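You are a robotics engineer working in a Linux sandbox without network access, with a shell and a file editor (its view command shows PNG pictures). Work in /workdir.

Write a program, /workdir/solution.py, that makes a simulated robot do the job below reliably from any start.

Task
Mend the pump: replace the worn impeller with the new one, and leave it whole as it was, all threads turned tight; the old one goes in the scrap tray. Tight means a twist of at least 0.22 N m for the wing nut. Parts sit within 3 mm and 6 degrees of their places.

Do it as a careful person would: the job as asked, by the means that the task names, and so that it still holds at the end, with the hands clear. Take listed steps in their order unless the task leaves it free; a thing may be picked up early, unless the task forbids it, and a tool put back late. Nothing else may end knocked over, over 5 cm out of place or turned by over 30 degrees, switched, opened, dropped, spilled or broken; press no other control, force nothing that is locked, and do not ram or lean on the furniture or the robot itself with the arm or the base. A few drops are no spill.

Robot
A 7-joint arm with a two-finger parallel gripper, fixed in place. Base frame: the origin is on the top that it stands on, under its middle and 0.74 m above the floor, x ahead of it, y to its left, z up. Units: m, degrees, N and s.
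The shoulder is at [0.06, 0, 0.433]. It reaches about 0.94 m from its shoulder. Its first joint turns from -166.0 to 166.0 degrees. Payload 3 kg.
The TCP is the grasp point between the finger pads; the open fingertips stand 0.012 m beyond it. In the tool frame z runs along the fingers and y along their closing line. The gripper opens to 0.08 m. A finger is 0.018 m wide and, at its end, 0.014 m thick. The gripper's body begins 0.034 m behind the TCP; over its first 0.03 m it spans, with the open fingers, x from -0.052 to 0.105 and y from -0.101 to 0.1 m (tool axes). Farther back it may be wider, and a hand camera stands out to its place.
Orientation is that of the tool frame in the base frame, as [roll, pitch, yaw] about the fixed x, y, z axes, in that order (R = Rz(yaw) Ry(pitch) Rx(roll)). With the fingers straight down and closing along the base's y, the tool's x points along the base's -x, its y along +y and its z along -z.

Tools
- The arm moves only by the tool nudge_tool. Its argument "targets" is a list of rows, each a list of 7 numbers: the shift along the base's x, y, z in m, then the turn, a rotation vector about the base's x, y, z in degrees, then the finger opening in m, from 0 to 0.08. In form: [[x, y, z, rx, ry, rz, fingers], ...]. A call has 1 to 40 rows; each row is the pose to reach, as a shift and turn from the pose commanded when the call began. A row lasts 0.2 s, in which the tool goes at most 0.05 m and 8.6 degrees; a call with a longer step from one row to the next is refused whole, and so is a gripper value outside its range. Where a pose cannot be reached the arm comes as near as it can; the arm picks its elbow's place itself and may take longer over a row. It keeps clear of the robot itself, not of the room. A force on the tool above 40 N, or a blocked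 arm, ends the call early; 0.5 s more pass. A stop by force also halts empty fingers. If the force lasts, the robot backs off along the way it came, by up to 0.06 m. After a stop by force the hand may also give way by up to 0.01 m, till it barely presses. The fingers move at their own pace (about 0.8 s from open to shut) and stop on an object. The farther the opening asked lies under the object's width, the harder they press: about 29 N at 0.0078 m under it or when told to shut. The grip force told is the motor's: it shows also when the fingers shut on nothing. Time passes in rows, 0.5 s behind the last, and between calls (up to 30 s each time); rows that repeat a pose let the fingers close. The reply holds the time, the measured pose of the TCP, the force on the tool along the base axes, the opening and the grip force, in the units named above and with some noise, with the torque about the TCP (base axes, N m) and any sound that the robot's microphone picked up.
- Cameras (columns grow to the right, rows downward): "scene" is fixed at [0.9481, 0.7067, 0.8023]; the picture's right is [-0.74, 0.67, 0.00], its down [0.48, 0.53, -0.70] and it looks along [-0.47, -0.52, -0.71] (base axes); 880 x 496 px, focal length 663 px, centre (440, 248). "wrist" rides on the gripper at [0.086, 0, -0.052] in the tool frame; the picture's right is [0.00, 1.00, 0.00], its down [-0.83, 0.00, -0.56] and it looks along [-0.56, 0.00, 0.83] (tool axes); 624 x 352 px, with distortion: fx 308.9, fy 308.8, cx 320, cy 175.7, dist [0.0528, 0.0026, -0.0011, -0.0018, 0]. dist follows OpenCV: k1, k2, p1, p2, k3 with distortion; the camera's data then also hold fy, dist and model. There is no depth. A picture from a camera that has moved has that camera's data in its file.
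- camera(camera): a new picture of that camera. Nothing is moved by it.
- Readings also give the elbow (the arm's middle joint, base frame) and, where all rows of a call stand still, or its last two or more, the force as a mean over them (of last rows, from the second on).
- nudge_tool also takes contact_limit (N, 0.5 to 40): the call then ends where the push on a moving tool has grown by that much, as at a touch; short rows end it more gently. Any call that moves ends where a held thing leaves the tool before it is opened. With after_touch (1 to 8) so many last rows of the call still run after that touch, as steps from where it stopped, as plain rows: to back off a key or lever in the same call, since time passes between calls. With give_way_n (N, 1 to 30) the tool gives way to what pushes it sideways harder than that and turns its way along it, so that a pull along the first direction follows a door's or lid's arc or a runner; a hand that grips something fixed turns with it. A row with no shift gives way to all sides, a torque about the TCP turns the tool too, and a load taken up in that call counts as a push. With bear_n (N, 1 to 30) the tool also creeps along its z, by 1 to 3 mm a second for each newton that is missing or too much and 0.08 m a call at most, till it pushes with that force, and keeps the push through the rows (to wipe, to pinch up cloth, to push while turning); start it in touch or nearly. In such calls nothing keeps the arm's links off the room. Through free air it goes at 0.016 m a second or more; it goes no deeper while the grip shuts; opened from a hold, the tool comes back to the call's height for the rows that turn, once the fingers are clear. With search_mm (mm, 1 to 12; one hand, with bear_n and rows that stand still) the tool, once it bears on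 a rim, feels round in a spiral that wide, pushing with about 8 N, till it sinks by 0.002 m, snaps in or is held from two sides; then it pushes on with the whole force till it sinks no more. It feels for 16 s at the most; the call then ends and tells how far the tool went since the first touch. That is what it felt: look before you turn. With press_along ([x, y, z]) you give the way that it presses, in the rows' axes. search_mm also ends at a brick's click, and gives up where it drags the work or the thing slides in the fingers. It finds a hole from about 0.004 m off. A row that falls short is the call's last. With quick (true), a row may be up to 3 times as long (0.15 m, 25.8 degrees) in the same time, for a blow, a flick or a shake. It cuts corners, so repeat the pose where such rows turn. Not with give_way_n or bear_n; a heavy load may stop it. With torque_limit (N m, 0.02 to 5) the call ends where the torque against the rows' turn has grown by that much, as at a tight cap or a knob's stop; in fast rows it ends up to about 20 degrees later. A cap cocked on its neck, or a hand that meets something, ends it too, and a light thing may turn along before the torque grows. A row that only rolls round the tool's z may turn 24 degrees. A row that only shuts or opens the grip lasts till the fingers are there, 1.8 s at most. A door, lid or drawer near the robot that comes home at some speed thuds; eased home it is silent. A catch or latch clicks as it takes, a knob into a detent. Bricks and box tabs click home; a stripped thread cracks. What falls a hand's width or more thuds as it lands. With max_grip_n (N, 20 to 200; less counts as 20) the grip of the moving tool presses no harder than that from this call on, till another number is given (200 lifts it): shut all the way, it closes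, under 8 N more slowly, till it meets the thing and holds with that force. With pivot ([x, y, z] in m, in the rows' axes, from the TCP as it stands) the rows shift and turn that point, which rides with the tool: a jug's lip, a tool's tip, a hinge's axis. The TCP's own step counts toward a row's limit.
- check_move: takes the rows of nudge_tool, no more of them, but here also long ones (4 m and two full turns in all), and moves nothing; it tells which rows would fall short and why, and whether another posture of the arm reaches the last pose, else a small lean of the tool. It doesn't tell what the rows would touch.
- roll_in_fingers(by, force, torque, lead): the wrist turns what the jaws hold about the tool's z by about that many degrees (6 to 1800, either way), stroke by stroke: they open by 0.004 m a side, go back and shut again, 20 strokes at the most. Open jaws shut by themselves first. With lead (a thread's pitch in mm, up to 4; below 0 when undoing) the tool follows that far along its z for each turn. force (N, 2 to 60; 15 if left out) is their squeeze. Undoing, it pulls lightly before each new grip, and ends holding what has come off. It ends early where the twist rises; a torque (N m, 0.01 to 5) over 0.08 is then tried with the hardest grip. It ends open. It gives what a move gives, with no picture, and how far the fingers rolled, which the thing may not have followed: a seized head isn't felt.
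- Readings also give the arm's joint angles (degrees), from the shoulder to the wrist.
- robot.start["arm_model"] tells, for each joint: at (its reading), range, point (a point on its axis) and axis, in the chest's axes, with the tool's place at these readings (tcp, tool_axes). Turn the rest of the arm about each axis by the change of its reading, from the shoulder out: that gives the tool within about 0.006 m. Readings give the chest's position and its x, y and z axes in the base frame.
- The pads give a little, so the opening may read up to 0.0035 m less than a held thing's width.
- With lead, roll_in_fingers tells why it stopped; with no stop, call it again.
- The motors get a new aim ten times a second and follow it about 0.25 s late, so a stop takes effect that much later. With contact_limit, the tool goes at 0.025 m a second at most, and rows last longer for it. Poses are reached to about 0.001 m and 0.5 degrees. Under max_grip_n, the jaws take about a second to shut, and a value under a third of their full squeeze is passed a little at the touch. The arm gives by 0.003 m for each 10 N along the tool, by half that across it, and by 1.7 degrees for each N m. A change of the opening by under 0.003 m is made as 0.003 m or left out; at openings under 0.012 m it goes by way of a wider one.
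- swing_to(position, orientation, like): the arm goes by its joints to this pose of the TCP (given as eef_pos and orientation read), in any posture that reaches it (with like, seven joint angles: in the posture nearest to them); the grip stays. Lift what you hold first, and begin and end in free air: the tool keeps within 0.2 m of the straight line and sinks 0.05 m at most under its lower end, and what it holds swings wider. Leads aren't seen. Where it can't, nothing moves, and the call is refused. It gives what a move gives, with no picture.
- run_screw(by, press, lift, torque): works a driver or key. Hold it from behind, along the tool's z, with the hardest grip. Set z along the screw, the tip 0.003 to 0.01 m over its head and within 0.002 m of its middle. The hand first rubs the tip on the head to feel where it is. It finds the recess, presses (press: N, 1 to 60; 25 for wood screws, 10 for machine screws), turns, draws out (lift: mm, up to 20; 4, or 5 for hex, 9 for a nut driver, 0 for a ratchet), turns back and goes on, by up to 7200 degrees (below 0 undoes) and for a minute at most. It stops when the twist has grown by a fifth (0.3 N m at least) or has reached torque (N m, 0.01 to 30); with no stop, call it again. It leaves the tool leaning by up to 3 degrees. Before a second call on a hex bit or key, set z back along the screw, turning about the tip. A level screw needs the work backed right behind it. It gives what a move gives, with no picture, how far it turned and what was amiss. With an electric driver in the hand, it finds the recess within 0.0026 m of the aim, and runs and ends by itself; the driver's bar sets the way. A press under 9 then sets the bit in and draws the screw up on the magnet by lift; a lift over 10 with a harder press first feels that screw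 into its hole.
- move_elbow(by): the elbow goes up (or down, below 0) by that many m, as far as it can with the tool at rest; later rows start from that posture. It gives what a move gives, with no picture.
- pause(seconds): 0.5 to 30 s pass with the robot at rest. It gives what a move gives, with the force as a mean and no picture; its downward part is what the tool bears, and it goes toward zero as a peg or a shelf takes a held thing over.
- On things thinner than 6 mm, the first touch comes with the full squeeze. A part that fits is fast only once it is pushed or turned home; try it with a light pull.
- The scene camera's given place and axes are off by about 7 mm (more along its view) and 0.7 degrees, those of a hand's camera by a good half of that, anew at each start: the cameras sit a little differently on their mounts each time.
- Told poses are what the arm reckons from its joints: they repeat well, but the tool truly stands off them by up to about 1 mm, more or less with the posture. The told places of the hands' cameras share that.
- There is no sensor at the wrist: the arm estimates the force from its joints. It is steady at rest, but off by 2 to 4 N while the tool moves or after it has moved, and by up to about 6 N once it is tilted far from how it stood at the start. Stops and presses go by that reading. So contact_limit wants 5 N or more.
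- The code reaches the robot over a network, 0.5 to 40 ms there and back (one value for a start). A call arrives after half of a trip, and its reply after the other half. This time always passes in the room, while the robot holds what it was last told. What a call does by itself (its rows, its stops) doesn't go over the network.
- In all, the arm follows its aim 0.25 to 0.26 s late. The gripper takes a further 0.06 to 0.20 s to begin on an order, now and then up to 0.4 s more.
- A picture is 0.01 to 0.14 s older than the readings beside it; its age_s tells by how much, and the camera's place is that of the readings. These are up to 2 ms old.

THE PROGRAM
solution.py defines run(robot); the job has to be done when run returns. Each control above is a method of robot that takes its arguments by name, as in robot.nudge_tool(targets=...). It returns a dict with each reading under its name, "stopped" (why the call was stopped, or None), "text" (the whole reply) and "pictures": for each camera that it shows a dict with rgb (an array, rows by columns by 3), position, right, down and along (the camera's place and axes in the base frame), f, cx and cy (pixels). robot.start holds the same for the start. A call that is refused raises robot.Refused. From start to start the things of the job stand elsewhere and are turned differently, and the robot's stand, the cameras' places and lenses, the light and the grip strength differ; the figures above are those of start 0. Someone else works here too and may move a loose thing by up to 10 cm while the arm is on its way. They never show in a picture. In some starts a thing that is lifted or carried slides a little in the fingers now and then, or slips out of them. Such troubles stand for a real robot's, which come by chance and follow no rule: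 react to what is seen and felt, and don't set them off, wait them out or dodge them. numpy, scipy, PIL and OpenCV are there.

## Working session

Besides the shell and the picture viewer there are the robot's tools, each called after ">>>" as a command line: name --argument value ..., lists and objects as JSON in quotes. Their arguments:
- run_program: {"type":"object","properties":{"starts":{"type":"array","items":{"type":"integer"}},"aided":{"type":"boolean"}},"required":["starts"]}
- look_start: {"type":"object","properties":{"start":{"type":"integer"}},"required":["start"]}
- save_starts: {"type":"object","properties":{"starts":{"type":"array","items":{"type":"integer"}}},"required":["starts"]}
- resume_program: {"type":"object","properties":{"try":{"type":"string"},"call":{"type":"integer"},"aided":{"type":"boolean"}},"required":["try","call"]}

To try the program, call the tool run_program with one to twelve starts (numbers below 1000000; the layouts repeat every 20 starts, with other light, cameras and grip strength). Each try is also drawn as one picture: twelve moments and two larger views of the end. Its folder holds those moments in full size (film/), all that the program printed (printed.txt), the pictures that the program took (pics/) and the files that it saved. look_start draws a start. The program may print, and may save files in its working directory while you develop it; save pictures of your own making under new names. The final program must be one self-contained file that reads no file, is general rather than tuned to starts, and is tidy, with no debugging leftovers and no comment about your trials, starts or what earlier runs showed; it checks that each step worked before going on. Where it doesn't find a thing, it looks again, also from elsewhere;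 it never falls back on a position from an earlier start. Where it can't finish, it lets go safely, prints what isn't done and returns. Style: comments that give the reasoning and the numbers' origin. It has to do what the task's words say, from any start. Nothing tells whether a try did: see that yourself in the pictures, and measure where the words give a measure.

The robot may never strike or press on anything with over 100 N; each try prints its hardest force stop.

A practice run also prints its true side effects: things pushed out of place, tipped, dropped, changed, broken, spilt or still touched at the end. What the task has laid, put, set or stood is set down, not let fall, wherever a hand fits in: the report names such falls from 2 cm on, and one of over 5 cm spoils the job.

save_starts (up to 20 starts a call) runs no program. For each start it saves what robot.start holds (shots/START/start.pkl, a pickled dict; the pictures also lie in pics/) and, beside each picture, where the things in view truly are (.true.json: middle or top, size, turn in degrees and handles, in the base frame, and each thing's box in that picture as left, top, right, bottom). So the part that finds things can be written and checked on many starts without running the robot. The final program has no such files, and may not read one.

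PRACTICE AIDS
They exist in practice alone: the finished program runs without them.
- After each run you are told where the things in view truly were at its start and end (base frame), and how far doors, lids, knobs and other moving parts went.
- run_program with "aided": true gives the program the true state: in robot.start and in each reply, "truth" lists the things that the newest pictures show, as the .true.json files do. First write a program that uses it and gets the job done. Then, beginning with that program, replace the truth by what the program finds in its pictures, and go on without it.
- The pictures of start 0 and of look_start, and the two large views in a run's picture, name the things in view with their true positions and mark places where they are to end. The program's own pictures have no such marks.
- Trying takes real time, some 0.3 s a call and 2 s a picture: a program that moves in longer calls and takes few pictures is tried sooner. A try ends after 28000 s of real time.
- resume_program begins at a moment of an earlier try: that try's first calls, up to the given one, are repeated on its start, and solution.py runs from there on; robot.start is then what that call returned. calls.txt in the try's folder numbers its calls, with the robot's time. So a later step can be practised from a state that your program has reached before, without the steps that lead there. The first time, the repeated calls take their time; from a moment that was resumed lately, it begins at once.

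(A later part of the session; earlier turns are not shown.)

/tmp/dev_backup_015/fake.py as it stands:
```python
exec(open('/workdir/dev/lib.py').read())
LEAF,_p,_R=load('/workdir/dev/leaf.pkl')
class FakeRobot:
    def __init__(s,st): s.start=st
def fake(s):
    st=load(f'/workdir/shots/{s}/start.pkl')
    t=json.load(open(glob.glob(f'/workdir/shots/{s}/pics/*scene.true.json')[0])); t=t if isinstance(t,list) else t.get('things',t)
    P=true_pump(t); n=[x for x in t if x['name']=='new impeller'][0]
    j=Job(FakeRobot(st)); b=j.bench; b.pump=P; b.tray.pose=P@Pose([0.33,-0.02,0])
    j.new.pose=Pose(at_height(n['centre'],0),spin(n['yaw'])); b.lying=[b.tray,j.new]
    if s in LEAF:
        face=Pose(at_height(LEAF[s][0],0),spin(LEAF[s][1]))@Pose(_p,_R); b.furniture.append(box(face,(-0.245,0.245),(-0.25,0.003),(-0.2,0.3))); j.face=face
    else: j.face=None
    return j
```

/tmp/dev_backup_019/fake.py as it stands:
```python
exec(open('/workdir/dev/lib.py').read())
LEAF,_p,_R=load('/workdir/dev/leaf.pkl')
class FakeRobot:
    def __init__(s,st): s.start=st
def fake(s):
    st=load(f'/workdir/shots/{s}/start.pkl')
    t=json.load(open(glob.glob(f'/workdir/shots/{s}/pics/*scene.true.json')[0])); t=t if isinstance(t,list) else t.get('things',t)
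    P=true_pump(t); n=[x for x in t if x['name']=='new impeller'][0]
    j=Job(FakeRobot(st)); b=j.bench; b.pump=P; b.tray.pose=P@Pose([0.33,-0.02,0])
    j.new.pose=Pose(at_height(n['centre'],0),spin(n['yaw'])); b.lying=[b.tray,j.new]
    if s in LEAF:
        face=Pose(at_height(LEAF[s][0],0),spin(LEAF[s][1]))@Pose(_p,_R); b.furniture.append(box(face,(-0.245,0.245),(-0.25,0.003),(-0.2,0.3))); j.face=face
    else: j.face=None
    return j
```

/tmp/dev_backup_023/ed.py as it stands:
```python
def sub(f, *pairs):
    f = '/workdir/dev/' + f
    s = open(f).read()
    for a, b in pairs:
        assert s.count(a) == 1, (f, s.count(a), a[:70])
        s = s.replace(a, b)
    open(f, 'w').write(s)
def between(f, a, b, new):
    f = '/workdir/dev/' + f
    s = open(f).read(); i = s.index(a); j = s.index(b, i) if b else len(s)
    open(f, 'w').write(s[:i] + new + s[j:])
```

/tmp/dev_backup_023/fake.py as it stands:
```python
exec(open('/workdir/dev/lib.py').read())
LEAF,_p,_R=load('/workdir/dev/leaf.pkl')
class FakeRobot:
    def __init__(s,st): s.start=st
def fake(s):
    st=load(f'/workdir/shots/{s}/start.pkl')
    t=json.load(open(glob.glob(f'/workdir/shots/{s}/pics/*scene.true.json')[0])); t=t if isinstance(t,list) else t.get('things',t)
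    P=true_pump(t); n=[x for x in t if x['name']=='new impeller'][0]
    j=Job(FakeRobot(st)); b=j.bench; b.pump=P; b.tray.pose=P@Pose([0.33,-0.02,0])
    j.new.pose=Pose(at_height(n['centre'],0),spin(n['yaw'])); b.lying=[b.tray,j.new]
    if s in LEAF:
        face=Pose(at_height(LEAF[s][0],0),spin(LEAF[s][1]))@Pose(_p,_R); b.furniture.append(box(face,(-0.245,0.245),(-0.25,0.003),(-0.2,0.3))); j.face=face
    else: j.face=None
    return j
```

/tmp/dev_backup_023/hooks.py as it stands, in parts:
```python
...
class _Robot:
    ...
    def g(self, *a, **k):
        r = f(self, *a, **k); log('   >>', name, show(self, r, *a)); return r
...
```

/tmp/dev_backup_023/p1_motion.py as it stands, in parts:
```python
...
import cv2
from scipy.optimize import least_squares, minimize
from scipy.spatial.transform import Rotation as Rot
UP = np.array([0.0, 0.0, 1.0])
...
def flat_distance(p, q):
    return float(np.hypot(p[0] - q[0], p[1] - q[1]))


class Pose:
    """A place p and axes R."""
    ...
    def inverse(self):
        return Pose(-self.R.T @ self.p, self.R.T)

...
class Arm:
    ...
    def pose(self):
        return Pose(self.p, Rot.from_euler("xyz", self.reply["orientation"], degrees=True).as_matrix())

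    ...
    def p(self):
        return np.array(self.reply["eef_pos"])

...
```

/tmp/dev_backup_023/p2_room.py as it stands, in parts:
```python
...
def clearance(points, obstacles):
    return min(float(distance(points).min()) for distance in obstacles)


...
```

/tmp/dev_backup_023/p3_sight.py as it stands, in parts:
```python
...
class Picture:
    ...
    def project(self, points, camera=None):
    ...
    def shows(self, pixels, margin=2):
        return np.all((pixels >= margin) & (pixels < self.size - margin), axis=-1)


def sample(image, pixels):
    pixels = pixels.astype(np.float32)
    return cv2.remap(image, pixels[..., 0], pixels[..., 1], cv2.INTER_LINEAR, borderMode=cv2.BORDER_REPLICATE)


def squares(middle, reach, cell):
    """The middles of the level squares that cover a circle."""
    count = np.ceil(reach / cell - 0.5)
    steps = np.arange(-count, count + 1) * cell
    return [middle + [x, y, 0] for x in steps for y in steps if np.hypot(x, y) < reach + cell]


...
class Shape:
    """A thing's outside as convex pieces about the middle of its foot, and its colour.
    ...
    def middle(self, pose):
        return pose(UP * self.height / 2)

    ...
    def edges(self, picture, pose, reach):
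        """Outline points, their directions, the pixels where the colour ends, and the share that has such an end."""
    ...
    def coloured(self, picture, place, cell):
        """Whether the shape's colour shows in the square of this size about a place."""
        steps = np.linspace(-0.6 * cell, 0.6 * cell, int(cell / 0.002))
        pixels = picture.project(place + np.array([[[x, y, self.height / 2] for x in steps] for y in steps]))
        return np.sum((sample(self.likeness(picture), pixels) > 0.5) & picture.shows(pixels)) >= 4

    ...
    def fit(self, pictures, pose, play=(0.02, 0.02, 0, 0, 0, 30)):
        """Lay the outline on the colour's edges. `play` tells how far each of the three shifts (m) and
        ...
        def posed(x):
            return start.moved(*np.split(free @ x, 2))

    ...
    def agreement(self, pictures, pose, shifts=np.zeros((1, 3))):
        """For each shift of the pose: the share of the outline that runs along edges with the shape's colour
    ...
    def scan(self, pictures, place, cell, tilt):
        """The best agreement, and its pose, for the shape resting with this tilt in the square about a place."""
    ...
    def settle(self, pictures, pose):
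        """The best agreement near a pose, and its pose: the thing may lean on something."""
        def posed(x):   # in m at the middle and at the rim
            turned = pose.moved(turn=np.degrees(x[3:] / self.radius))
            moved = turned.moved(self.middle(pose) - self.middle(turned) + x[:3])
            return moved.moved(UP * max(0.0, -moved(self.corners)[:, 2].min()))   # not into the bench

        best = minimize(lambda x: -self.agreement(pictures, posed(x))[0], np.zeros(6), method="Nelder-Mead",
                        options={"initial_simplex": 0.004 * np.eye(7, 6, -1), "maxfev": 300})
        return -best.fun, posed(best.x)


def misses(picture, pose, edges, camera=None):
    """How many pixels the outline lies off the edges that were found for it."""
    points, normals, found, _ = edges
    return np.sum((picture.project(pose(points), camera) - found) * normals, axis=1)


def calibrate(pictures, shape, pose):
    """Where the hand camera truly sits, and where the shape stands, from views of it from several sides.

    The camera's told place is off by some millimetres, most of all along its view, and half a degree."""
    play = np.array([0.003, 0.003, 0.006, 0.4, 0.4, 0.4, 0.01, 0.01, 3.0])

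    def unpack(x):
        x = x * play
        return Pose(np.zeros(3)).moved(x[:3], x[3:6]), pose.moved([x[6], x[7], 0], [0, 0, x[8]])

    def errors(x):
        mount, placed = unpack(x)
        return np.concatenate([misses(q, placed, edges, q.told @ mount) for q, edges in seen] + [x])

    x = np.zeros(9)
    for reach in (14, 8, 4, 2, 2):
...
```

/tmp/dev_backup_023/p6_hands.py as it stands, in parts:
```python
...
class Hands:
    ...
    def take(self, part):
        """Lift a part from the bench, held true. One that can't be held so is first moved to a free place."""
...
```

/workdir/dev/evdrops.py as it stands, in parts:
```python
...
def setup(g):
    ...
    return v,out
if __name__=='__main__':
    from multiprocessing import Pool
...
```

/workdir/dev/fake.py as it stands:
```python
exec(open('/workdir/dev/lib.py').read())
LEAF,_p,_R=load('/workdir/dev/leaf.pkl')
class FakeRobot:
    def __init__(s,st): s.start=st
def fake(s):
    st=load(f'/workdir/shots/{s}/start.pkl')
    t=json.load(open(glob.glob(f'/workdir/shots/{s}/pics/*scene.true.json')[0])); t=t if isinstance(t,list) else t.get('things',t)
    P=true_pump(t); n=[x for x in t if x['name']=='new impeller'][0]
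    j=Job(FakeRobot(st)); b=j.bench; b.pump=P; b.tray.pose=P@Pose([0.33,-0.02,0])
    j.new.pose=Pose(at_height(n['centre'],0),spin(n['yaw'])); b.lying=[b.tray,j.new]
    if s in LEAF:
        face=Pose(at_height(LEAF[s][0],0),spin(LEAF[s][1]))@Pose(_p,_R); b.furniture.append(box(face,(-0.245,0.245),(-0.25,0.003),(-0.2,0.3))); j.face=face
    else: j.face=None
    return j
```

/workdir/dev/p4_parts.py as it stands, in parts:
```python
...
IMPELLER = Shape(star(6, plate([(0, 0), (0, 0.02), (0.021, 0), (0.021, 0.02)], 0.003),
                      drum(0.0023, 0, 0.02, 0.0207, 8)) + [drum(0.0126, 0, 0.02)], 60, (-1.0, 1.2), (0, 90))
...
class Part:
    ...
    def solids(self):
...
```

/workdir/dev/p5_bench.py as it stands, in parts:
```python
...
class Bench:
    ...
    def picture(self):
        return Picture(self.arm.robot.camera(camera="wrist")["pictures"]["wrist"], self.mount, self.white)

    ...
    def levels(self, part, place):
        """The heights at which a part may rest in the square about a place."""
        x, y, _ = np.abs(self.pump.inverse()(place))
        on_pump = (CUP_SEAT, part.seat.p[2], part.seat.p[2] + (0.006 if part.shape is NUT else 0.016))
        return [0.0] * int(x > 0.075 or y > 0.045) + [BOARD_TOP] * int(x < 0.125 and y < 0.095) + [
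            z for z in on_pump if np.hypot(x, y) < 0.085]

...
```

```bash
cd /workdir; tail -n +21 /tmp/bash_jobs.1000/43893400b0bf/stdout | grep -v "23_9 .*worn" | cut -c1-100; grep -c "23_9 .*worn" /tmp/bash_jobs.1000/43893400b0bf/stdout; cat dev/p[1-9]_*.py > solution.py; python -c "import solution" && wc -l solution.py
```

```text
WRONG 23_2 519 worn n3 [142, 81, 21] t90 far 9s | 0.45 [207, -177, -8] t48
WRONG 23_2 537 worn n3 [142, 81, 21] t90 far 9s | 0.73 [157, -78, -9] t54
WRONG 23_2 565 worn n3 [142, 81, 21] t90 11s | 0.56 [108, -118, -3] t68
WRONG 23_2 578 worn n3 [142, 81, 21] t90 far 9s | 0.50 [199, -173, -5] t63
WRONG 23_2 597 worn n3 [142, 81, 21] t90 far 9s | 0.69 [227, -80, -7] t58
MISS 23_2 625 worn n3 [142, 81, 21] t90 10s
WRONG 23_2 638 worn n3 None 10s | 0.43 [442, 291, 9] t34
MISS 23_5 356 yoke n3 [62, -19, 56] t57 21s
{'ok': 53, 'WRONG': 29, 'MISS': 6, 'none': 47}
7
1657 solution.py
```

>>> run_program --starts '[41,44,47,49,52,53,54,56,57,58,59,62]'

```text
start 41: the program ran to its end; ended at 1326 s after 905 calls; force stops 0; side effects: none; picture: runs/024_start41/film.png
truly, at the start (base frame, m): new impeller middle [0.244, 0.119, 0.01], turned 36.0 degrees; impeller cup middle [0.48, 0.07, 0.076], turned 180.0 degrees; clamp yoke middle [0.48, 0.056, 0.105], turned 180.0 degrees; wing nut middle [0.48, 0.014, 0.109], turned 180.0 degrees; wing nut middle [0.529, 0.098, 0.109], turned 180.0 degrees; wing nut middle [0.432, 0.098, 0.109], turned 180.0 degrees; pump scrap top [0.81, 0.05, 0.004], turned 180.0 degrees
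truly, at the end (base frame, m): impeller cup middle [0.48, 0.07, 0.076], turned -180.0 degrees; clamp yoke middle [0.481, 0.056, 0.104], turned 180.0 degrees; wing nut middle [0.48, 0.014, 0.109], turned 165.0 degrees; wing nut middle [0.529, 0.098, 0.109], turned 24.0 degrees; wing nut middle [0.432, 0.098, 0.109], turned 136.0 degrees; worn impeller middle [0.81, 0.053, 0.014], turned 154.0 degrees; pump scrap top [0.811, 0.05, 0.004], turned 180.0 degrees; pump leaflet middle [0.61, -0.294, 0.133], turned 178.0 degrees; scrap tray middle [0.811, 0.05, 0.015], turned 180.0 degrees
The pump is mended.

start 44: the program ran to its end; ended at 1275 s after 877 calls; force stops 0; side effects: none; picture: runs/024_start44/film.png
truly, at the start (base frame, m): new impeller middle [0.319, 0.151, 0.01], turned 9.0 degrees; impeller cup middle [0.48, 0.12, 0.076], turned 180.0 degrees; clamp yoke middle [0.48, 0.106, 0.105], turned 180.0 degrees; wing nut middle [0.48, 0.064, 0.109], turned 180.0 degrees; wing nut middle [0.529, 0.148, 0.109], turned 180.0 degrees; wing nut middle [0.432, 0.148, 0.109], turned 180.0 degrees; pump scrap top [0.81, 0.1, 0.004], turned 180.0 degrees
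truly, at the end (base frame, m): impeller cup middle [0.48, 0.119, 0.076], turned 180.0 degrees; clamp yoke middle [0.48, 0.106, 0.104], turned 180.0 degrees; wing nut middle [0.48, 0.064, 0.109], turned 139.0 degrees; wing nut middle [0.529, 0.148, 0.109], turned -26.0 degrees; wing nut middle [0.432, 0.148, 0.109], turned -154.0 degrees; worn impeller middle [0.809, 0.104, 0.014], turned 98.0 degrees; pump scrap top [0.811, 0.1, 0.004], turned 180.0 degrees; pump leaflet middle [0.403, -0.16, 0.133], turned -176.0 degrees; scrap tray middle [0.811, 0.1, 0.015], turned 180.0 degrees
The pump is mended.

start 47: the program ran to its end; ended at 1290 s after 896 calls; force stops 0; side effects: none; picture: runs/024_start47/film.png
truly, at the start (base frame, m): new impeller middle [0.182, 0.474, 0.01], turned -173.0 degrees; impeller cup middle [0.29, 0.389, 0.076], turned -135.0 degrees; clamp yoke middle [0.3, 0.379, 0.105], turned -135.0 degrees; wing nut middle [0.329, 0.349, 0.109], turned -135.0 degrees; wing nut middle [0.304, 0.443, 0.109], turned -135.0 degrees; wing nut middle [0.236, 0.374, 0.109], turned -135.0 degrees; pump scrap top [0.537, 0.608, 0.004], turned -135.0 degrees; pump leaflet middle [0.517, 0.187, 0.133], turned -132.0 degrees; penetrating oil can middle [0.785, 0.092, 0.381], turned 45.0 degrees
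truly, at the end (base frame, m): impeller cup middle [0.29, 0.389, 0.076], turned -135.0 degrees; clamp yoke middle [0.3, 0.38, 0.104], turned -135.0 degrees; wing nut middle [0.329, 0.349, 0.109], turned -136.0 degrees; wing nut middle [0.304, 0.443, 0.109], turned 26.0 degrees; wing nut middle [0.236, 0.374, 0.109], turned 16.0 degrees; worn impeller middle [0.55, 0.601, 0.014], turned -69.0 degrees; pump scrap top [0.538, 0.609, 0.004], turned -135.0 degrees; pump leaflet middle [0.517, 0.187, 0.133], turned -132.0 degrees; scrap tray middle [0.538, 0.609, 0.015], turned -135.0 degrees
The pump is mended.

start 49: the program ran to its end; ended at 1487 s after 981 calls; force stops 0; side effects: none; picture: runs/024_start49/film.png
truly, at the start (base frame, m): new impeller middle [0.348, 0.395, 0.01], turned 94.0 degrees; impeller cup middle [0.219, 0.46, 0.076], turned -135.0 degrees; clamp yoke middle [0.229, 0.45, 0.105], turned -135.0 degrees; wing nut middle [0.259, 0.42, 0.109], turned -135.0 degrees; wing nut middle [0.234, 0.514, 0.109], turned -135.0 degrees; wing nut middle [0.165, 0.445, 0.109], turned -135.0 degrees; pump scrap top [0.467, 0.679, 0.004], turned -135.0 degrees; pump leaflet middle [0.432, 0.222, 0.133], turned -129.0 degrees
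truly, at the end (base frame, m): impeller cup middle [0.219, 0.46, 0.076], turned -135.0 degrees; clamp yoke middle [0.229, 0.45, 0.104], turned -135.0 degrees; wing nut middle [0.259, 0.42, 0.109], turned 15.0 degrees; wing nut middle [0.234, 0.514, 0.109], turned -103.0 degrees; wing nut middle [0.165, 0.445, 0.109], turned -155.0 degrees; worn impeller middle [0.45, 0.667, 0.014], turned 149.0 degrees; pump scrap top [0.467, 0.68, 0.004], turned -135.0 degrees; pump leaflet middle [0.432, 0.222, 0.133], turned -129.0 degrees; scrap tray middle [0.467, 0.68, 0.015], turned -135.0 degrees
The pump is mended.

start 52: the program ran to its end; ended at 1303 s after 901 calls; force stops 0; side effects: none; picture: runs/024_start52/film.png
truly, at the start (base frame, m): new impeller middle [0.265, -0.348, 0.01], turned -117.0 degrees; impeller cup middle [0.389, -0.29, 0.076], turned 135.0 degrees; clamp yoke middle [0.379, -0.3, 0.105], turned 135.0 degrees; wing nut middle [0.349, -0.33, 0.109], turned 135.0 degrees; wing nut middle [0.443, -0.304, 0.109], turned 135.0 degrees; wing nut middle [0.374, -0.236, 0.109], turned 135.0 degrees; pump scrap top [0.608, -0.537, 0.004], turned 135.0 degrees
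truly, at the end (base frame, m): impeller cup middle [0.389, -0.29, 0.076], turned 135.0 degrees; clamp yoke middle [0.379, -0.3, 0.104], turned 136.0 degrees; wing nut middle [0.349, -0.33, 0.109], turned 127.0 degrees; wing nut middle [0.443, -0.304, 0.109], turned -77.0 degrees; wing nut middle [0.374, -0.236, 0.109], turned 131.0 degrees; worn impeller middle [0.608, -0.537, 0.014], turned 105.0 degrees; pump scrap top [0.609, -0.538, 0.004], turned 135.0 degrees; pump leaflet middle [0.264, -0.568, 0.133], turned 131.0 degrees; scrap tray middle [0.609, -0.538, 0.015], turned 135.0 degrees
The pump is mended.

start 53: the program ran to its end; ended at 1306 s after 901 calls; force stops 1, the hardest at 40 N; side effects: none; picture: runs/024_start53/film.png
truly, at the start (base frame, m): new impeller middle [0.348, 0.201, 0.01], turned 165.0 degrees; impeller cup middle [0.48, 0.07, 0.076], turned 180.0 degrees; clamp yoke middle [0.48, 0.056, 0.105], turned 180.0 degrees; wing nut middle [0.48, 0.014, 0.109], turned 180.0 degrees; wing nut middle [0.529, 0.098, 0.109], turned 180.0 degrees; wing nut middle [0.432, 0.098, 0.109], turned 180.0 degrees; pump scrap top [0.81, 0.05, 0.004], turned 180.0 degrees
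truly, at the end (base frame, m): impeller cup middle [0.48, 0.07, 0.076], turned 120.0 degrees; clamp yoke middle [0.48, 0.056, 0.104], turned 179.0 degrees; wing nut middle [0.48, 0.014, 0.109], turned -48.0 degrees; wing nut middle [0.529, 0.098, 0.109], turned -29.0 degrees; wing nut middle [0.432, 0.098, 0.109], turned -172.0 degrees; worn impeller middle [0.81, 0.055, 0.014], turned 154.0 degrees; pump scrap top [0.811, 0.05, 0.004], turned -180.0 degrees; pump leaflet middle [0.416, -0.232, 0.133], turned 163.0 degrees; scrap tray middle [0.811, 0.05, 0.015], turned -180.0 degrees
The pump is mended.

start 54: the program ran to its end; ended at 1310 s after 907 calls; force stops 0; side effects: none; picture: runs/024_start54/film.png
truly, at the start (base frame, m): new impeller middle [0.658, 0.019, 0.01], turned 36.0 degrees; impeller cup middle [0.48, 0.12, 0.076], turned 180.0 degrees; clamp yoke middle [0.48, 0.106, 0.105], turned 180.0 degrees; wing nut middle [0.48, 0.064, 0.109], turned 180.0 degrees; wing nut middle [0.529, 0.148, 0.109], turned 180.0 degrees; wing nut middle [0.432, 0.148, 0.109], turned 180.0 degrees; pump scrap top [0.81, 0.1, 0.004], turned 180.0 degrees
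truly, at the end (base frame, m): impeller cup middle [0.481, 0.12, 0.076], turned 180.0 degrees; clamp yoke middle [0.48, 0.106, 0.104], turned 180.0 degrees; wing nut middle [0.48, 0.064, 0.109], turned 142.0 degrees; wing nut middle [0.529, 0.148, 0.109], turned 19.0 degrees; wing nut middle [0.432, 0.148, 0.109], turned -170.0 degrees; worn impeller middle [0.809, 0.103, 0.014], turned 98.0 degrees; pump scrap top [0.811, 0.1, 0.004], turned 180.0 degrees; pump leaflet middle [0.528, -0.251, 0.133], turned -178.0 degrees; scrap tray middle [0.811, 0.1, 0.015], turned 180.0 degrees
The pump is mended.

start 56: the program ran to its end; ended at 1311 s after 909 calls; force stops 0; side effects: none; picture: runs/024_start56/film.png
truly, at the start (base frame, m): new impeller middle [0.484, -0.027, 0.01], turned -164.0 degrees; impeller cup middle [0.43, 0.12, 0.076], turned 180.0 degrees; clamp yoke middle [0.43, 0.106, 0.105], turned 180.0 degrees; wing nut middle [0.43, 0.064, 0.109], turned -180.0 degrees; wing nut middle [0.478, 0.148, 0.109], turned -180.0 degrees; wing nut middle [0.382, 0.148, 0.109], turned -180.0 degrees; pump scrap top [0.76, 0.1, 0.004], turned 180.0 degrees
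truly, at the end (base frame, m): impeller cup middle [0.43, 0.12, 0.076], turned -180.0 degrees; clamp yoke middle [0.429, 0.106, 0.104], turned -180.0 degrees; wing nut middle [0.43, 0.064, 0.109], turned -49.0 degrees; wing nut middle [0.478, 0.148, 0.109], turned 10.0 degrees; wing nut middle [0.382, 0.148, 0.109], turned 130.0 degrees; worn impeller middle [0.76, 0.103, 0.014], turned 98.0 degrees; pump scrap top [0.761, 0.1, 0.004], turned 180.0 degrees; pump leaflet middle [0.442, -0.245, 0.133], turned -178.0 degrees; scrap tray middle [0.761, 0.1, 0.015], turned 180.0 degrees
The pump is mended.

start 57: the program ran to its end; ended at 1316 s after 900 calls; force stops 0; side effects: none; picture: runs/024_start57/film.png
truly, at the start (base frame, m): new impeller middle [0.356, 0.092, 0.01], turned -113.0 degrees; impeller cup middle [0.361, 0.318, 0.076], turned -135.0 degrees; clamp yoke middle [0.371, 0.308, 0.105], turned -135.0 degrees; wing nut middle [0.4, 0.279, 0.109], turned -135.0 degrees; wing nut middle [0.375, 0.372, 0.109], turned -135.0 degrees; wing nut middle [0.306, 0.304, 0.109], turned -135.0 degrees; pump scrap top [0.608, 0.538, 0.004], turned -135.0 degrees
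truly, at the end (base frame, m): impeller cup middle [0.361, 0.319, 0.076], turned -140.0 degrees; clamp yoke middle [0.371, 0.307, 0.104], turned -135.0 degrees; wing nut middle [0.4, 0.279, 0.109], turned -137.0 degrees; wing nut middle [0.375, 0.372, 0.109], turned 66.0 degrees; wing nut middle [0.306, 0.304, 0.109], turned 11.0 degrees; worn impeller middle [0.61, 0.539, 0.014], turned -166.0 degrees; pump scrap top [0.609, 0.539, 0.004], turned -135.0 degrees; pump leaflet middle [0.669, 0.167, 0.133], turned -140.0 degrees; scrap tray middle [0.609, 0.539, 0.015], turned -135.0 degrees
The pump is mended.

start 58: the program ran to its end; ended at 1304 s after 891 calls; force stops 0; side effects: none; picture: runs/024_start58/film.png
truly, at the start (base frame, m): new impeller middle [0.235, 0.107, 0.01], turned 137.0 degrees; impeller cup middle [0.43, 0.17, 0.076], turned 180.0 degrees; clamp yoke middle [0.43, 0.156, 0.105], turned 180.0 degrees; wing nut middle [0.43, 0.114, 0.109], turned 180.0 degrees; wing nut middle [0.479, 0.198, 0.109], turned 180.0 degrees; wing nut middle [0.382, 0.198, 0.109], turned 180.0 degrees; pump scrap top [0.76, 0.15, 0.004], turned 180.0 degrees
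truly, at the end (base frame, m): impeller cup middle [0.431, 0.17, 0.076], turned 180.0 degrees; clamp yoke middle [0.431, 0.156, 0.104], turned -180.0 degrees; wing nut middle [0.43, 0.114, 0.109], turned 146.0 degrees; wing nut middle [0.479, 0.198, 0.109], turned 36.0 degrees; wing nut middle [0.382, 0.198, 0.109], turned 157.0 degrees; worn impeller middle [0.759, 0.153, 0.014], turned 102.0 degrees; pump scrap top [0.76, 0.15, 0.004], turned 180.0 degrees; pump leaflet middle [0.558, -0.14, 0.133], turned 161.0 degrees; scrap tray middle [0.76, 0.15, 0.015], turned 180.0 degrees
The pump is mended.

start 59: the program ran to its end; ended at 1337 s after 912 calls; force stops 0; side effects: none; picture: runs/024_start59/film.png
truly, at the start (base frame, m): new impeller middle [0.237, 0.187, 0.01], turned -95.0 degrees; impeller cup middle [0.43, 0.07, 0.076], turned 180.0 degrees; clamp yoke middle [0.43, 0.056, 0.105], turned 180.0 degrees; wing nut middle [0.43, 0.014, 0.109], turned 180.0 degrees; wing nut middle [0.479, 0.098, 0.109], turned 180.0 degrees; wing nut middle [0.382, 0.098, 0.109], turned 180.0 degrees; pump scrap top [0.76, 0.05, 0.004], turned 180.0 degrees
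truly, at the end (base frame, m): impeller cup middle [0.43, 0.07, 0.076], turned 180.0 degrees; clamp yoke middle [0.43, 0.055, 0.104], turned 180.0 degrees; wing nut middle [0.43, 0.014, 0.109], turned -50.0 degrees; wing nut middle [0.479, 0.098, 0.109], turned 19.0 degrees; wing nut middle [0.382, 0.098, 0.109], turned 146.0 degrees; worn impeller middle [0.76, 0.049, 0.014], turned 154.0 degrees; pump scrap top [0.761, 0.05, 0.004], turned 180.0 degrees; pump leaflet middle [0.401, -0.21, 0.133], turned -171.0 degrees; scrap tray middle [0.761, 0.05, 0.015], turned 180.0 degrees
The pump is mended.

start 62: the program ran to its end; ended at 1297 s after 901 calls; force stops 0; side effects: none; picture: runs/024_start62/film.png
truly, at the start (base frame, m): new impeller middle [0.283, 0.202, 0.01], turned -150.0 degrees; impeller cup middle [0.48, 0.07, 0.076], turned 180.0 degrees; clamp yoke middle [0.48, 0.056, 0.105], turned 180.0 degrees; wing nut middle [0.48, 0.014, 0.109], turned 180.0 degrees; wing nut middle [0.529, 0.098, 0.109], turned 180.0 degrees; wing nut middle [0.432, 0.098, 0.109], turned 180.0 degrees; pump scrap top [0.81, 0.05, 0.004], turned 180.0 degrees
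truly, at the end (base frame, m): impeller cup middle [0.481, 0.07, 0.076], turned -180.0 degrees; clamp yoke middle [0.48, 0.056, 0.104], turned 179.0 degrees; wing nut middle [0.48, 0.014, 0.109], turned 139.0 degrees; wing nut middle [0.529, 0.098, 0.109], turned -34.0 degrees; wing nut middle [0.432, 0.098, 0.109], turned -175.0 degrees; worn impeller middle [0.81, 0.053, 0.014], turned 154.0 degrees; pump scrap top [0.811, 0.05, 0.004], turned 180.0 degrees; pump leaflet middle [0.485, -0.239, 0.133], turned 173.0 degrees; scrap tray middle [0.811, 0.05, 0.015], turned 180.0 degrees
The pump is mended.
```

```bash
cd /workdir; cp solution.py /tmp/solution_024.py; ls runs/024_start53 | head; grep -n -i -E "force|stop" runs/024_start53/calls.txt | grep -v -i "contact_limit" | head -5; sed -n 100,104p runs/024_start53/calls.txt | cut -c1-250
```

```text
calls.txt
film
film.png
pics
printed.txt
solution.py
100 146.9 s nudge_tool
101 149.3 s nudge_tool
102 150.2 s nudge_tool
103 151.3 s nudge_tool
104 152.3 s nudge_tool
```

```bash
cd /workdir; cat > dev/x_t.py <<'E'
class GreyShape(Shape):
    def __init__(self, like):
        super().__init__(like.pieces, like.period, None, like.tilts)
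        self.ends = [Shape([at_z(piece, z) for piece in like.pieces], like.period, None) for z in (0, like.height)]

    def likeness(self, picture):
        if self not in picture.likeness:
            light = picture.logs[..., 1] - np.median(picture.logs[..., 1])
            picture.likeness[self] = np.clip(np.minimum(1 - np.hypot(picture.red, picture.blue) / CH, LI[0] - light * LI[1]), 0, 1)
        return picture.likeness[self]

    def outline(self, picture, pose):
        end = self.ends[int(pose.inverse()(picture.camera.p)[2] > self.height / 2)]
        return tuple(map(np.concatenate, zip(super().outline(picture, pose), end.outline(picture, pose))))
def at_z(piece,z): return piece*[1,1,0.01]+UP*z*0.99
CH=float(os.environ.get('CH',0.4)); LI=eval(os.environ.get('LI','1,2'))
WORN_IMPELLER=GreyShape(IMPELLER)
E
cat > /tmp/t9.py <<'E'
# score of the best pose near the truth, and the best elsewhere
exec(open('/workdir/dev/evdrops.py').read().split("if __name__")[0])
def two(g):
    j,b,P,part,pics,others=setup(g); S=part.shape; T=g['true']; t=time.time()
    taken=b.furniture+[s for o in others for s in o.solids()]; hits=[]
    for square in squares(g['place'],0.1,0.05):
        for place in (at_height(square,z) for z in b.levels(part,square)):
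            if sum(S.coloured(p,place,0.05) for p in pics)>1: hits+=[S.scan(pics,place,0.05,tl) for tl in S.tilts]
    hits=sorted([h for h in hits if clearance(S.middle(h[1]),taken)>0.003],key=lambda h:-h[0])[:4]
    o=[]
    for s,q in hits:
        s2,q2=S.settle(pics,q); o.append('%.2f>%.2f%s t%.0f'%(s,s2,str(np.round(P.inverse()(S.middle(q2))*1000).astype(int).tolist()).replace(' ',''),q2.tilt))
    return '%s %d n%d %s %.0fs '%(g['run'][1:].replace('start',''),g['n'],len(pics),T and '%s t%d'%(str(np.round(P.inverse()(T['centre'])*1000).astype(int).tolist()).replace(' ',''),T['tilt']),time.time()-t)+' '.join(o[:2])
if __name__=='__main__':
    from multiprocessing import Pool
    cv2.setNumThreads(1)
    D=[g for g in G if g['kind']=='worn']; D=[g for k,g in enumerate(D) if g['run'][:3]=='016' or k%3==0 or (g['true'] and flat_distance(g['true']['centre'],g['place'])<0.125)]
    with Pool(2) as p:
        for o in p.imap(two,D): print(o,flush=True)
E
X=1 timeout 570 python /tmp/t9.py
```

```text
16_1 462 n3 [131,-91,36] t87 57s 0.53>0.51[5,-67,108] t82 0.51>0.58[193,-110,21] t86
16_10 402 n2 None 45s 0.50>0.53[94,-102,21] t91 0.48>0.55[0,0,76] t2
16_11 465 n2 [0,0,91] t8 46s 0.49>0.56[75,-73,23] t79 0.48>0.53[70,-94,23] t96
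16_11 483 n2 [350,-45,14] t0 19s 0.35>0.36[317,-80,21] t90 0.34>0.50[339,-99,20] t90
16_2 447 n3 [157,-204,10] t0 56s 0.61>0.48[8,-69,105] t76 0.56>0.56[41,-68,106] t82
16_3 432 n2 None 46s 0.45>0.55[75,-90,22] t84 0.44>0.48[76,-73,23] t78
16_4 440 n2 [2,-1,91] t19 50s 0.40>0.53[-72,-96,22] t98 0.38>0.52[53,-73,24] t106
16_6 441 n3 [193,-61,15] t167 62s 0.51>0.53[71,-91,24] t85 0.49>0.51[67,-88,40] t86
16_7 408 n3 None 62s 0.46>0.60[34,-88,26] t73 0.45>0.61[29,-84,38] t73
16_9 418 n2 None 47s 0.54>0.58[4,-95,23] t98 0.53>0.53[-51,-89,39] t83
23_2 428 n3 [142,81,21] t90 42s 0.49>0.51[163,-90,22] t87 0.48>0.53[149,-105,22] t95
23_2 446 n3 [142,81,21] t90 68s 0.39>0.47[69,-93,22] t96 0.36>0.39[-79,-82,22] t96
23_2 492 n3 [142,81,21] t90 30s 0.42>0.36[241,-17,22] t81 0.37>0.35[245,-77,23] t83
23_2 537 n3 [142,81,21] t90 30s 0.46>0.61[323,-91,24] t111 0.45>0.42[242,-16,22] t93
23_2 565 n3 [142,81,21] t90 40s 0.52>0.59[142,82,20] t90 0.50>0.55[168,-95,22] t88
23_2 578 n3 [142,81,21] t90 32s 0.35>0.54[296,-86,22] t79 0.31>0.51[352,-86,22] t78
23_2 625 n3 [142,81,21] t90 42s 0.49>0.56[142,82,20] t90 0.49>0.53[150,-105,23] t86
23_9 430 n3 [486,96,10] t180 58s 0.58>0.69[55,-98,21] t88 0.56>0.70[76,-98,22] t92
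23_9 467 n3 None 34s 0.34>0.37[158,-143,21] t89 0.25>0.45[-112,-226,23] t105
23_9 498 n3 [486,96,10] t180 35s 0.58>0.63[314,-102,21] t90 0.54>0.64[221,-123,22] t96
23_9 536 n3 None 59s 0.36>0.40[-19,91,22] t94 0.33>0.34[-87,92,21] t91
23_9 565 n3 None 35s 0.59>0.61[-94,-79,22] t91 0.52>0.58[-96,-79,39] t90
23_9 603 n3 [486,96,10] t180 28s 0.43>0.48[278,47,21] t96 0.43>0.50[350,47,21] t97
23_9 649 n3 None 57s 0.44>0.55[-4,19,41] t85 0.39>0.41[211,-5,21] t94
23_9 694 n2 [486,96,10] t180 21s 0.35>0.41[472,107,21] t88 0.32>0.46[487,97,10] t1
```

```bash
cd /workdir; python - <<'E'
exec(open('/workdir/dev/ed.py').read())
sub('p3_sight.py',
('''        return -best.fun, posed(best.x)

''','''        return -best.fun, posed(best.x)

    def askew(self, pictures, near):
        """(agreement, pose) at any tilt for a shape whose colour is its own: it is laid, turned every way, into
        the space that has this colour in the pictures, and the best of those turns are fitted to the edges."""
        cell, corner = 0.003, at_height(near - 0.15, 0)
        grid = corner + cell * np.moveaxis(np.indices((100, 100, 45)), 0, -1)
        space = np.sort([sample(self.likeness(q), pixels) * q.shows(pixels)
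                         for q in pictures for pixels in [q.project(grid.reshape(100, -1, 3))]], axis=0)[:2].mean(0)
        space = gaussian_filter(np.minimum(space, 1).reshape(grid.shape[:3]), 0.7)
        if space.max() < 0.7:
            return []
        thickest = np.argmax(gaussian_filter(space, 0.4 * self.radius / cell, mode="constant"))
        middles = grid.reshape(-1, 3)[thickest] + self.radius / 10 * (np.indices((7, 7, 7)).reshape(3, -1).T - 3)
        inner = np.vstack([(piece[::len(piece) // 8] + piece.mean(0)) / 2 for piece in self.pieces]) - UP * self.height / 2
        hits = []
        for R in Rot.random(150000 // self.period ** 0 // 100, random_state=0).as_matrix():
            at = np.round((middles[:, None] + inner @ R.T - corner) / cell).astype(int)
            filled = space.take(np.ravel_multi_index(at.T, space.shape, mode="clip")).mean(0)
            hits.append((filled.max(), Pose(middles[np.argmax(filled)] - R[:, 2] * self.height / 2, R)))
        poses = [self.fit(pictures, pose, (0.01, 0.01, 0.01, 15, 15, 15))[0] for _, pose in sorted(hits, key=lambda hit: -hit[0])[:12]]
        return sorted(((self.agreement(pictures, pose)[0], pose) for pose in poses), key=lambda hit: -hit[0])

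'''))
sub('p1_motion.py',("from scipy.optimize","from scipy.ndimage import gaussian_filter\nfrom scipy.optimize"))
E
cat > /tmp/t10.py <<'E'
exec(open('/workdir/dev/evdrops.py').read().split("if __name__")[0])
def two(g):
    j,b,P,part,pics,others=setup(g); S=part.shape; T=g['true']; t=time.time()
    hits=S.askew(pics,g['place']); t1=time.time()-t
    o=[]
    for s,q in hits[:2]:
        s2,q2=S.settle(pics,q); o.append('%.2f>%.2f%s t%.0f'%(s,s2,str(np.round(P.inverse()(S.middle(q2))*1000).astype(int).tolist()).replace(' ',''),q2.tilt))
    return '%s %d n%d %s %.0fs '%(g['run'][1:].replace('start',''),g['n'],len(pics),T and '%s t%d'%(str(np.round(P.inverse()(T['centre'])*1000).astype(int).tolist()).replace(' ',''),T['tilt']),t1)+' '.join(o[:2])
if __name__=='__main__':
    from multiprocessing import Pool
    cv2.setNumThreads(1)
    D=[g for k,g in enumerate(G) if g['kind'] in('yoke','new') and (not g['true'] or g['true']['tilt']>5 or k%4==0)]
    with Pool(2) as p:
        for o in p.imap(two,D): print(o,flush=True)
E
timeout 570 python /tmp/t10.py
```

```text
16_1 388 n3 [117,-77,28] t13 1s 0.77>0.78[128,-68,26] t13 0.77>0.78[128,-68,26] t13
16_10 351 n3 [96,44,41] t27 1s 0.69>0.71[101,57,35] t26 0.69>0.70[101,57,36] t27
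16_11 400 n3 [16,-13,108] t18 1s 0.68>0.70[15,1,111] t18 0.68>0.70[15,1,112] t18
16_3 380 n3 [129,-82,20] t16 1s 0.77>0.77[135,-68,23] t16 0.76>0.77[135,-69,22] t17
16_4 373 n3 [178,153,12] t180 1s 0.74>0.75[171,141,13] t178 0.74>0.75[171,141,12] t179
16_7 341 n3 [90,-96,25] t16 1s 0.79>0.81[91,-83,29] t16 0.79>0.81[91,-83,29] t16
16_8 395 n2 [7,-18,124] t0 1s 0.14>0.14[-19,32,49] t109 0.14>0.18[-13,31,59] t66
16_9 355 n3 [133,-25,24] t14 1s 0.75>0.76[144,-17,21] t13 0.75>0.77[144,-17,21] t13
19_13 423 n3 [-13,146,10] t0 2s 0.12>0.27[-14,134,22] t88 0.10>0.17[-13,134,24] t83
23_0 582 n3 [134,-71,21] t19 1s 0.78>0.79[131,-57,24] t19 0.78>0.79[131,-57,24] t19
23_0 607 n3 [173,-68,12] t0 1s 0.79>0.80[175,-54,12] t1 0.79>0.81[175,-53,12] t0
23_1 475 n3 [95,32,39] t90 2s 0.60>0.63[96,33,38] t99 0.59>0.62[96,33,38] t98
23_1 537 n3 [0,0,76] t0 2s 0.22>0.27[-2,4,62] t89 0.16>0.21[1,5,58] t86
23_1 558 n3 [-20,10,83] t45 2s 0.57>0.61[-19,11,83] t135 0.57>0.61[-19,11,83] t45
23_1 568 n3 [-20,10,83] t45 0s 
23_1 579 n3 [-20,10,83] t45 0s 
23_1 588 n3 [-20,10,83] t45 0s 
23_1 597 n3 [-20,10,83] t45 0s 
23_1 606 n3 [-20,10,83] t45 0s 
23_1 617 n3 [-20,10,83] t45 0s 
23_1 627 n3 [-20,10,83] t45 0s 
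23_1 636 n3 [-20,10,83] t45 0s 
23_11 494 n3 None 2s 0.51>0.53[141,-56,12] t4 0.50>0.53[141,-56,12] t4
23_4 533 n3 [159,-66,12] t180 1s 0.81>0.83[163,-53,12] t179 0.35>0.56[158,-54,19] t169
23_4 542 n3 [159,-66,12] t180 0s 
23_4 552 n3 [159,-66,12] t180 1s 0.13>0.16[165,-83,15] t176 0.11>0.17[154,-85,46] t50
23_4 563 n3 [159,-66,12] t180 0s 
23_4 572 n3 [159,-66,12] t180 1s 0.83>0.83[163,-53,12] t179 0.83>0.84[163,-53,12] t179
23_4 590 n3 [151,-66,12] t180 1s 0.81>0.82[156,-54,12] t179 0.81>0.82[156,-53,12] t179
23_4 609 n3 [143,-68,12] t178 1s 0.80>0.81[148,-55,12] t179 0.80>0.81[148,-55,12] t179
23_4 627 n3 [135,-69,12] t178 1s 0.79>0.80[140,-56,12] t178 0.79>0.80[140,-56,12] t178
23_4 645 n3 [126,-70,12] t177 1s 0.77>0.78[132,-57,12] t177 0.77>0.78[132,-57,13] t176
23_4 663 n3 [126,-71,12] t177 1s 0.78>0.79[132,-58,12] t177 0.78>0.78[132,-58,13] t176
23_4 681 n3 [129,-66,12] t177 1s 0.77>0.77[134,-53,12] t177 0.77>0.77[134,-53,12] t178
23_4 699 n3 [129,-67,12] t177 1s 0.76>0.77[134,-54,13] t176 0.76>0.77[134,-54,13] t175
23_4 717 n3 [128,-69,12] t177 1s 0.77>0.78[133,-56,13] t176 0.77>0.78[133,-56,13] t176
23_5 356 n3 [62,-19,56] t57 1s 0.64>0.65[60,-7,64] t58 0.64>0.65[60,-7,64] t58
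23_5 367 n3 [62,-19,56] t57 0s 
23_5 376 n3 [62,-19,56] t57 1s 0.11>0.10[-33,-269,61] t72 0.10>0.12[-17,-283,57] t91
23_5 387 n3 [62,-19,56] t57 1s 0.18>0.18[79,26,65] t93 0.18>0.20[82,34,52] t98
23_5 396 n3 [62,-19,56] t57 0s 
23_5 405 n3 [62,-19,56] t57 1s 0.12>0.16[-44,-265,68] t76 0.10>0.15[-26,-284,58] t104
23_5 417 n3 [62,-19,56] t57 0s 
23_5 426 n3 [62,-19,56] t57 0s 
23_5 436 n3 [62,-19,56] t57 0s 
23_6 571 n3 [0,-13,105] t0 1s 0.66>0.67[1,1,105] t0 0.66>0.67[1,1,105] t1
```

```bash
cd /workdir; sed -i 's/Rot.random(150000 \/\/ self.period \*\* 0 \/\/ 100, random_state=0)/Rot.random(1500, random_state=0)/' dev/p3_sight.py; (python dev/evdrops.py nut WRONG,MISS > /tmp/ev_nut.txt 2>&1 &) ; sleep 570; cat /tmp/ev_nut.txt
```

```text
WRONG 16_10 123 nut n3 [74, 166, 9] t180 far 19s | 0.33 [0, -164, 0] t0
WRONG 16_10 223 nut n2 [74, 166, 9] t180 far 17s | 0.34 [-144, -162, 18] t0
MISS 16_5 223 nut n2 [49, 28, 115] t0 12s
MISS 23_12 837 nut n3 [103, -94, 10] t77 27s
WRONG 23_3 585 nut n3 None 8s | 0.40 [268, -65, 6] t122
WRONG 23_7 284 nut n3 [291, -120, 9] t0 far 4s | 0.39 [-106, 103, 0] t0
WRONG 23_7 845 nut n3 None 4s | 0.40 [290, 27, 9] t0
WRONG 23_8 755 nut n3 None 7s | 0.41 [289, 27, 9] t0
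{'ok': 80, 'none': 7, 'WRONG': 6, 'MISS': 2}
```

```bash
cd /workdir; (python dev/evdrops.py nut ok > /tmp/ev_nut2.txt 2>&1 &) ; sleep 560; sed 's/.*| //' /tmp/ev_nut2.txt | awk '{print $1 "/" $NF}' | sort | tr '\n' ' '
```

```text
0.40/t9 0.45/t0 0.45/t0 0.47/t0 0.48/t0 0.48/t0 0.49/t0 0.49/t4 0.51/t0 0.51/t96 0.52/t4 0.53/t0 0.54/t0 0.54/t0 0.55/t0 0.55/t101 0.55/t2 0.55/t7 0.55/t75 0.56/t0 0.56/t0 0.56/t2 0.56/t3 0.56/t8 0.57/t0 0.57/t0 0.57/t0 0.57/t0 0.57/t88 0.58/t2 0.59/t2 0.59/t93 0.60/t0 0.60/t2 0.61/t0 0.61/t122 0.61/t2 0.62/t0 0.62/t0 0.62/t0 0.62/t1 0.62/t122 0.62/t2 0.63/t122 0.64/t0 0.64/t122 0.64/t2 0.66/t0 0.66/t0 0.66/t122 0.67/t0 0.67/t0 0.67/t0 0.67/t122 0.67/t122 0.68/t122 0.68/t122 0.68/t122 0.68/t122 0.68/t122 0.68/t122 0.68/t122 0.68/t122 0.69/t122 0.69/t122 0.69/t122 0.69/t122 0.69/t122 0.69/t122 0.69/t122 0.70/t0 0.70/t122 0.70/t122 0.70/t122 0.70/t122 0.70/t122 0.70/t122 0.71/t122 0.71/t122 0.72/t122 {'ok':/2} 
```

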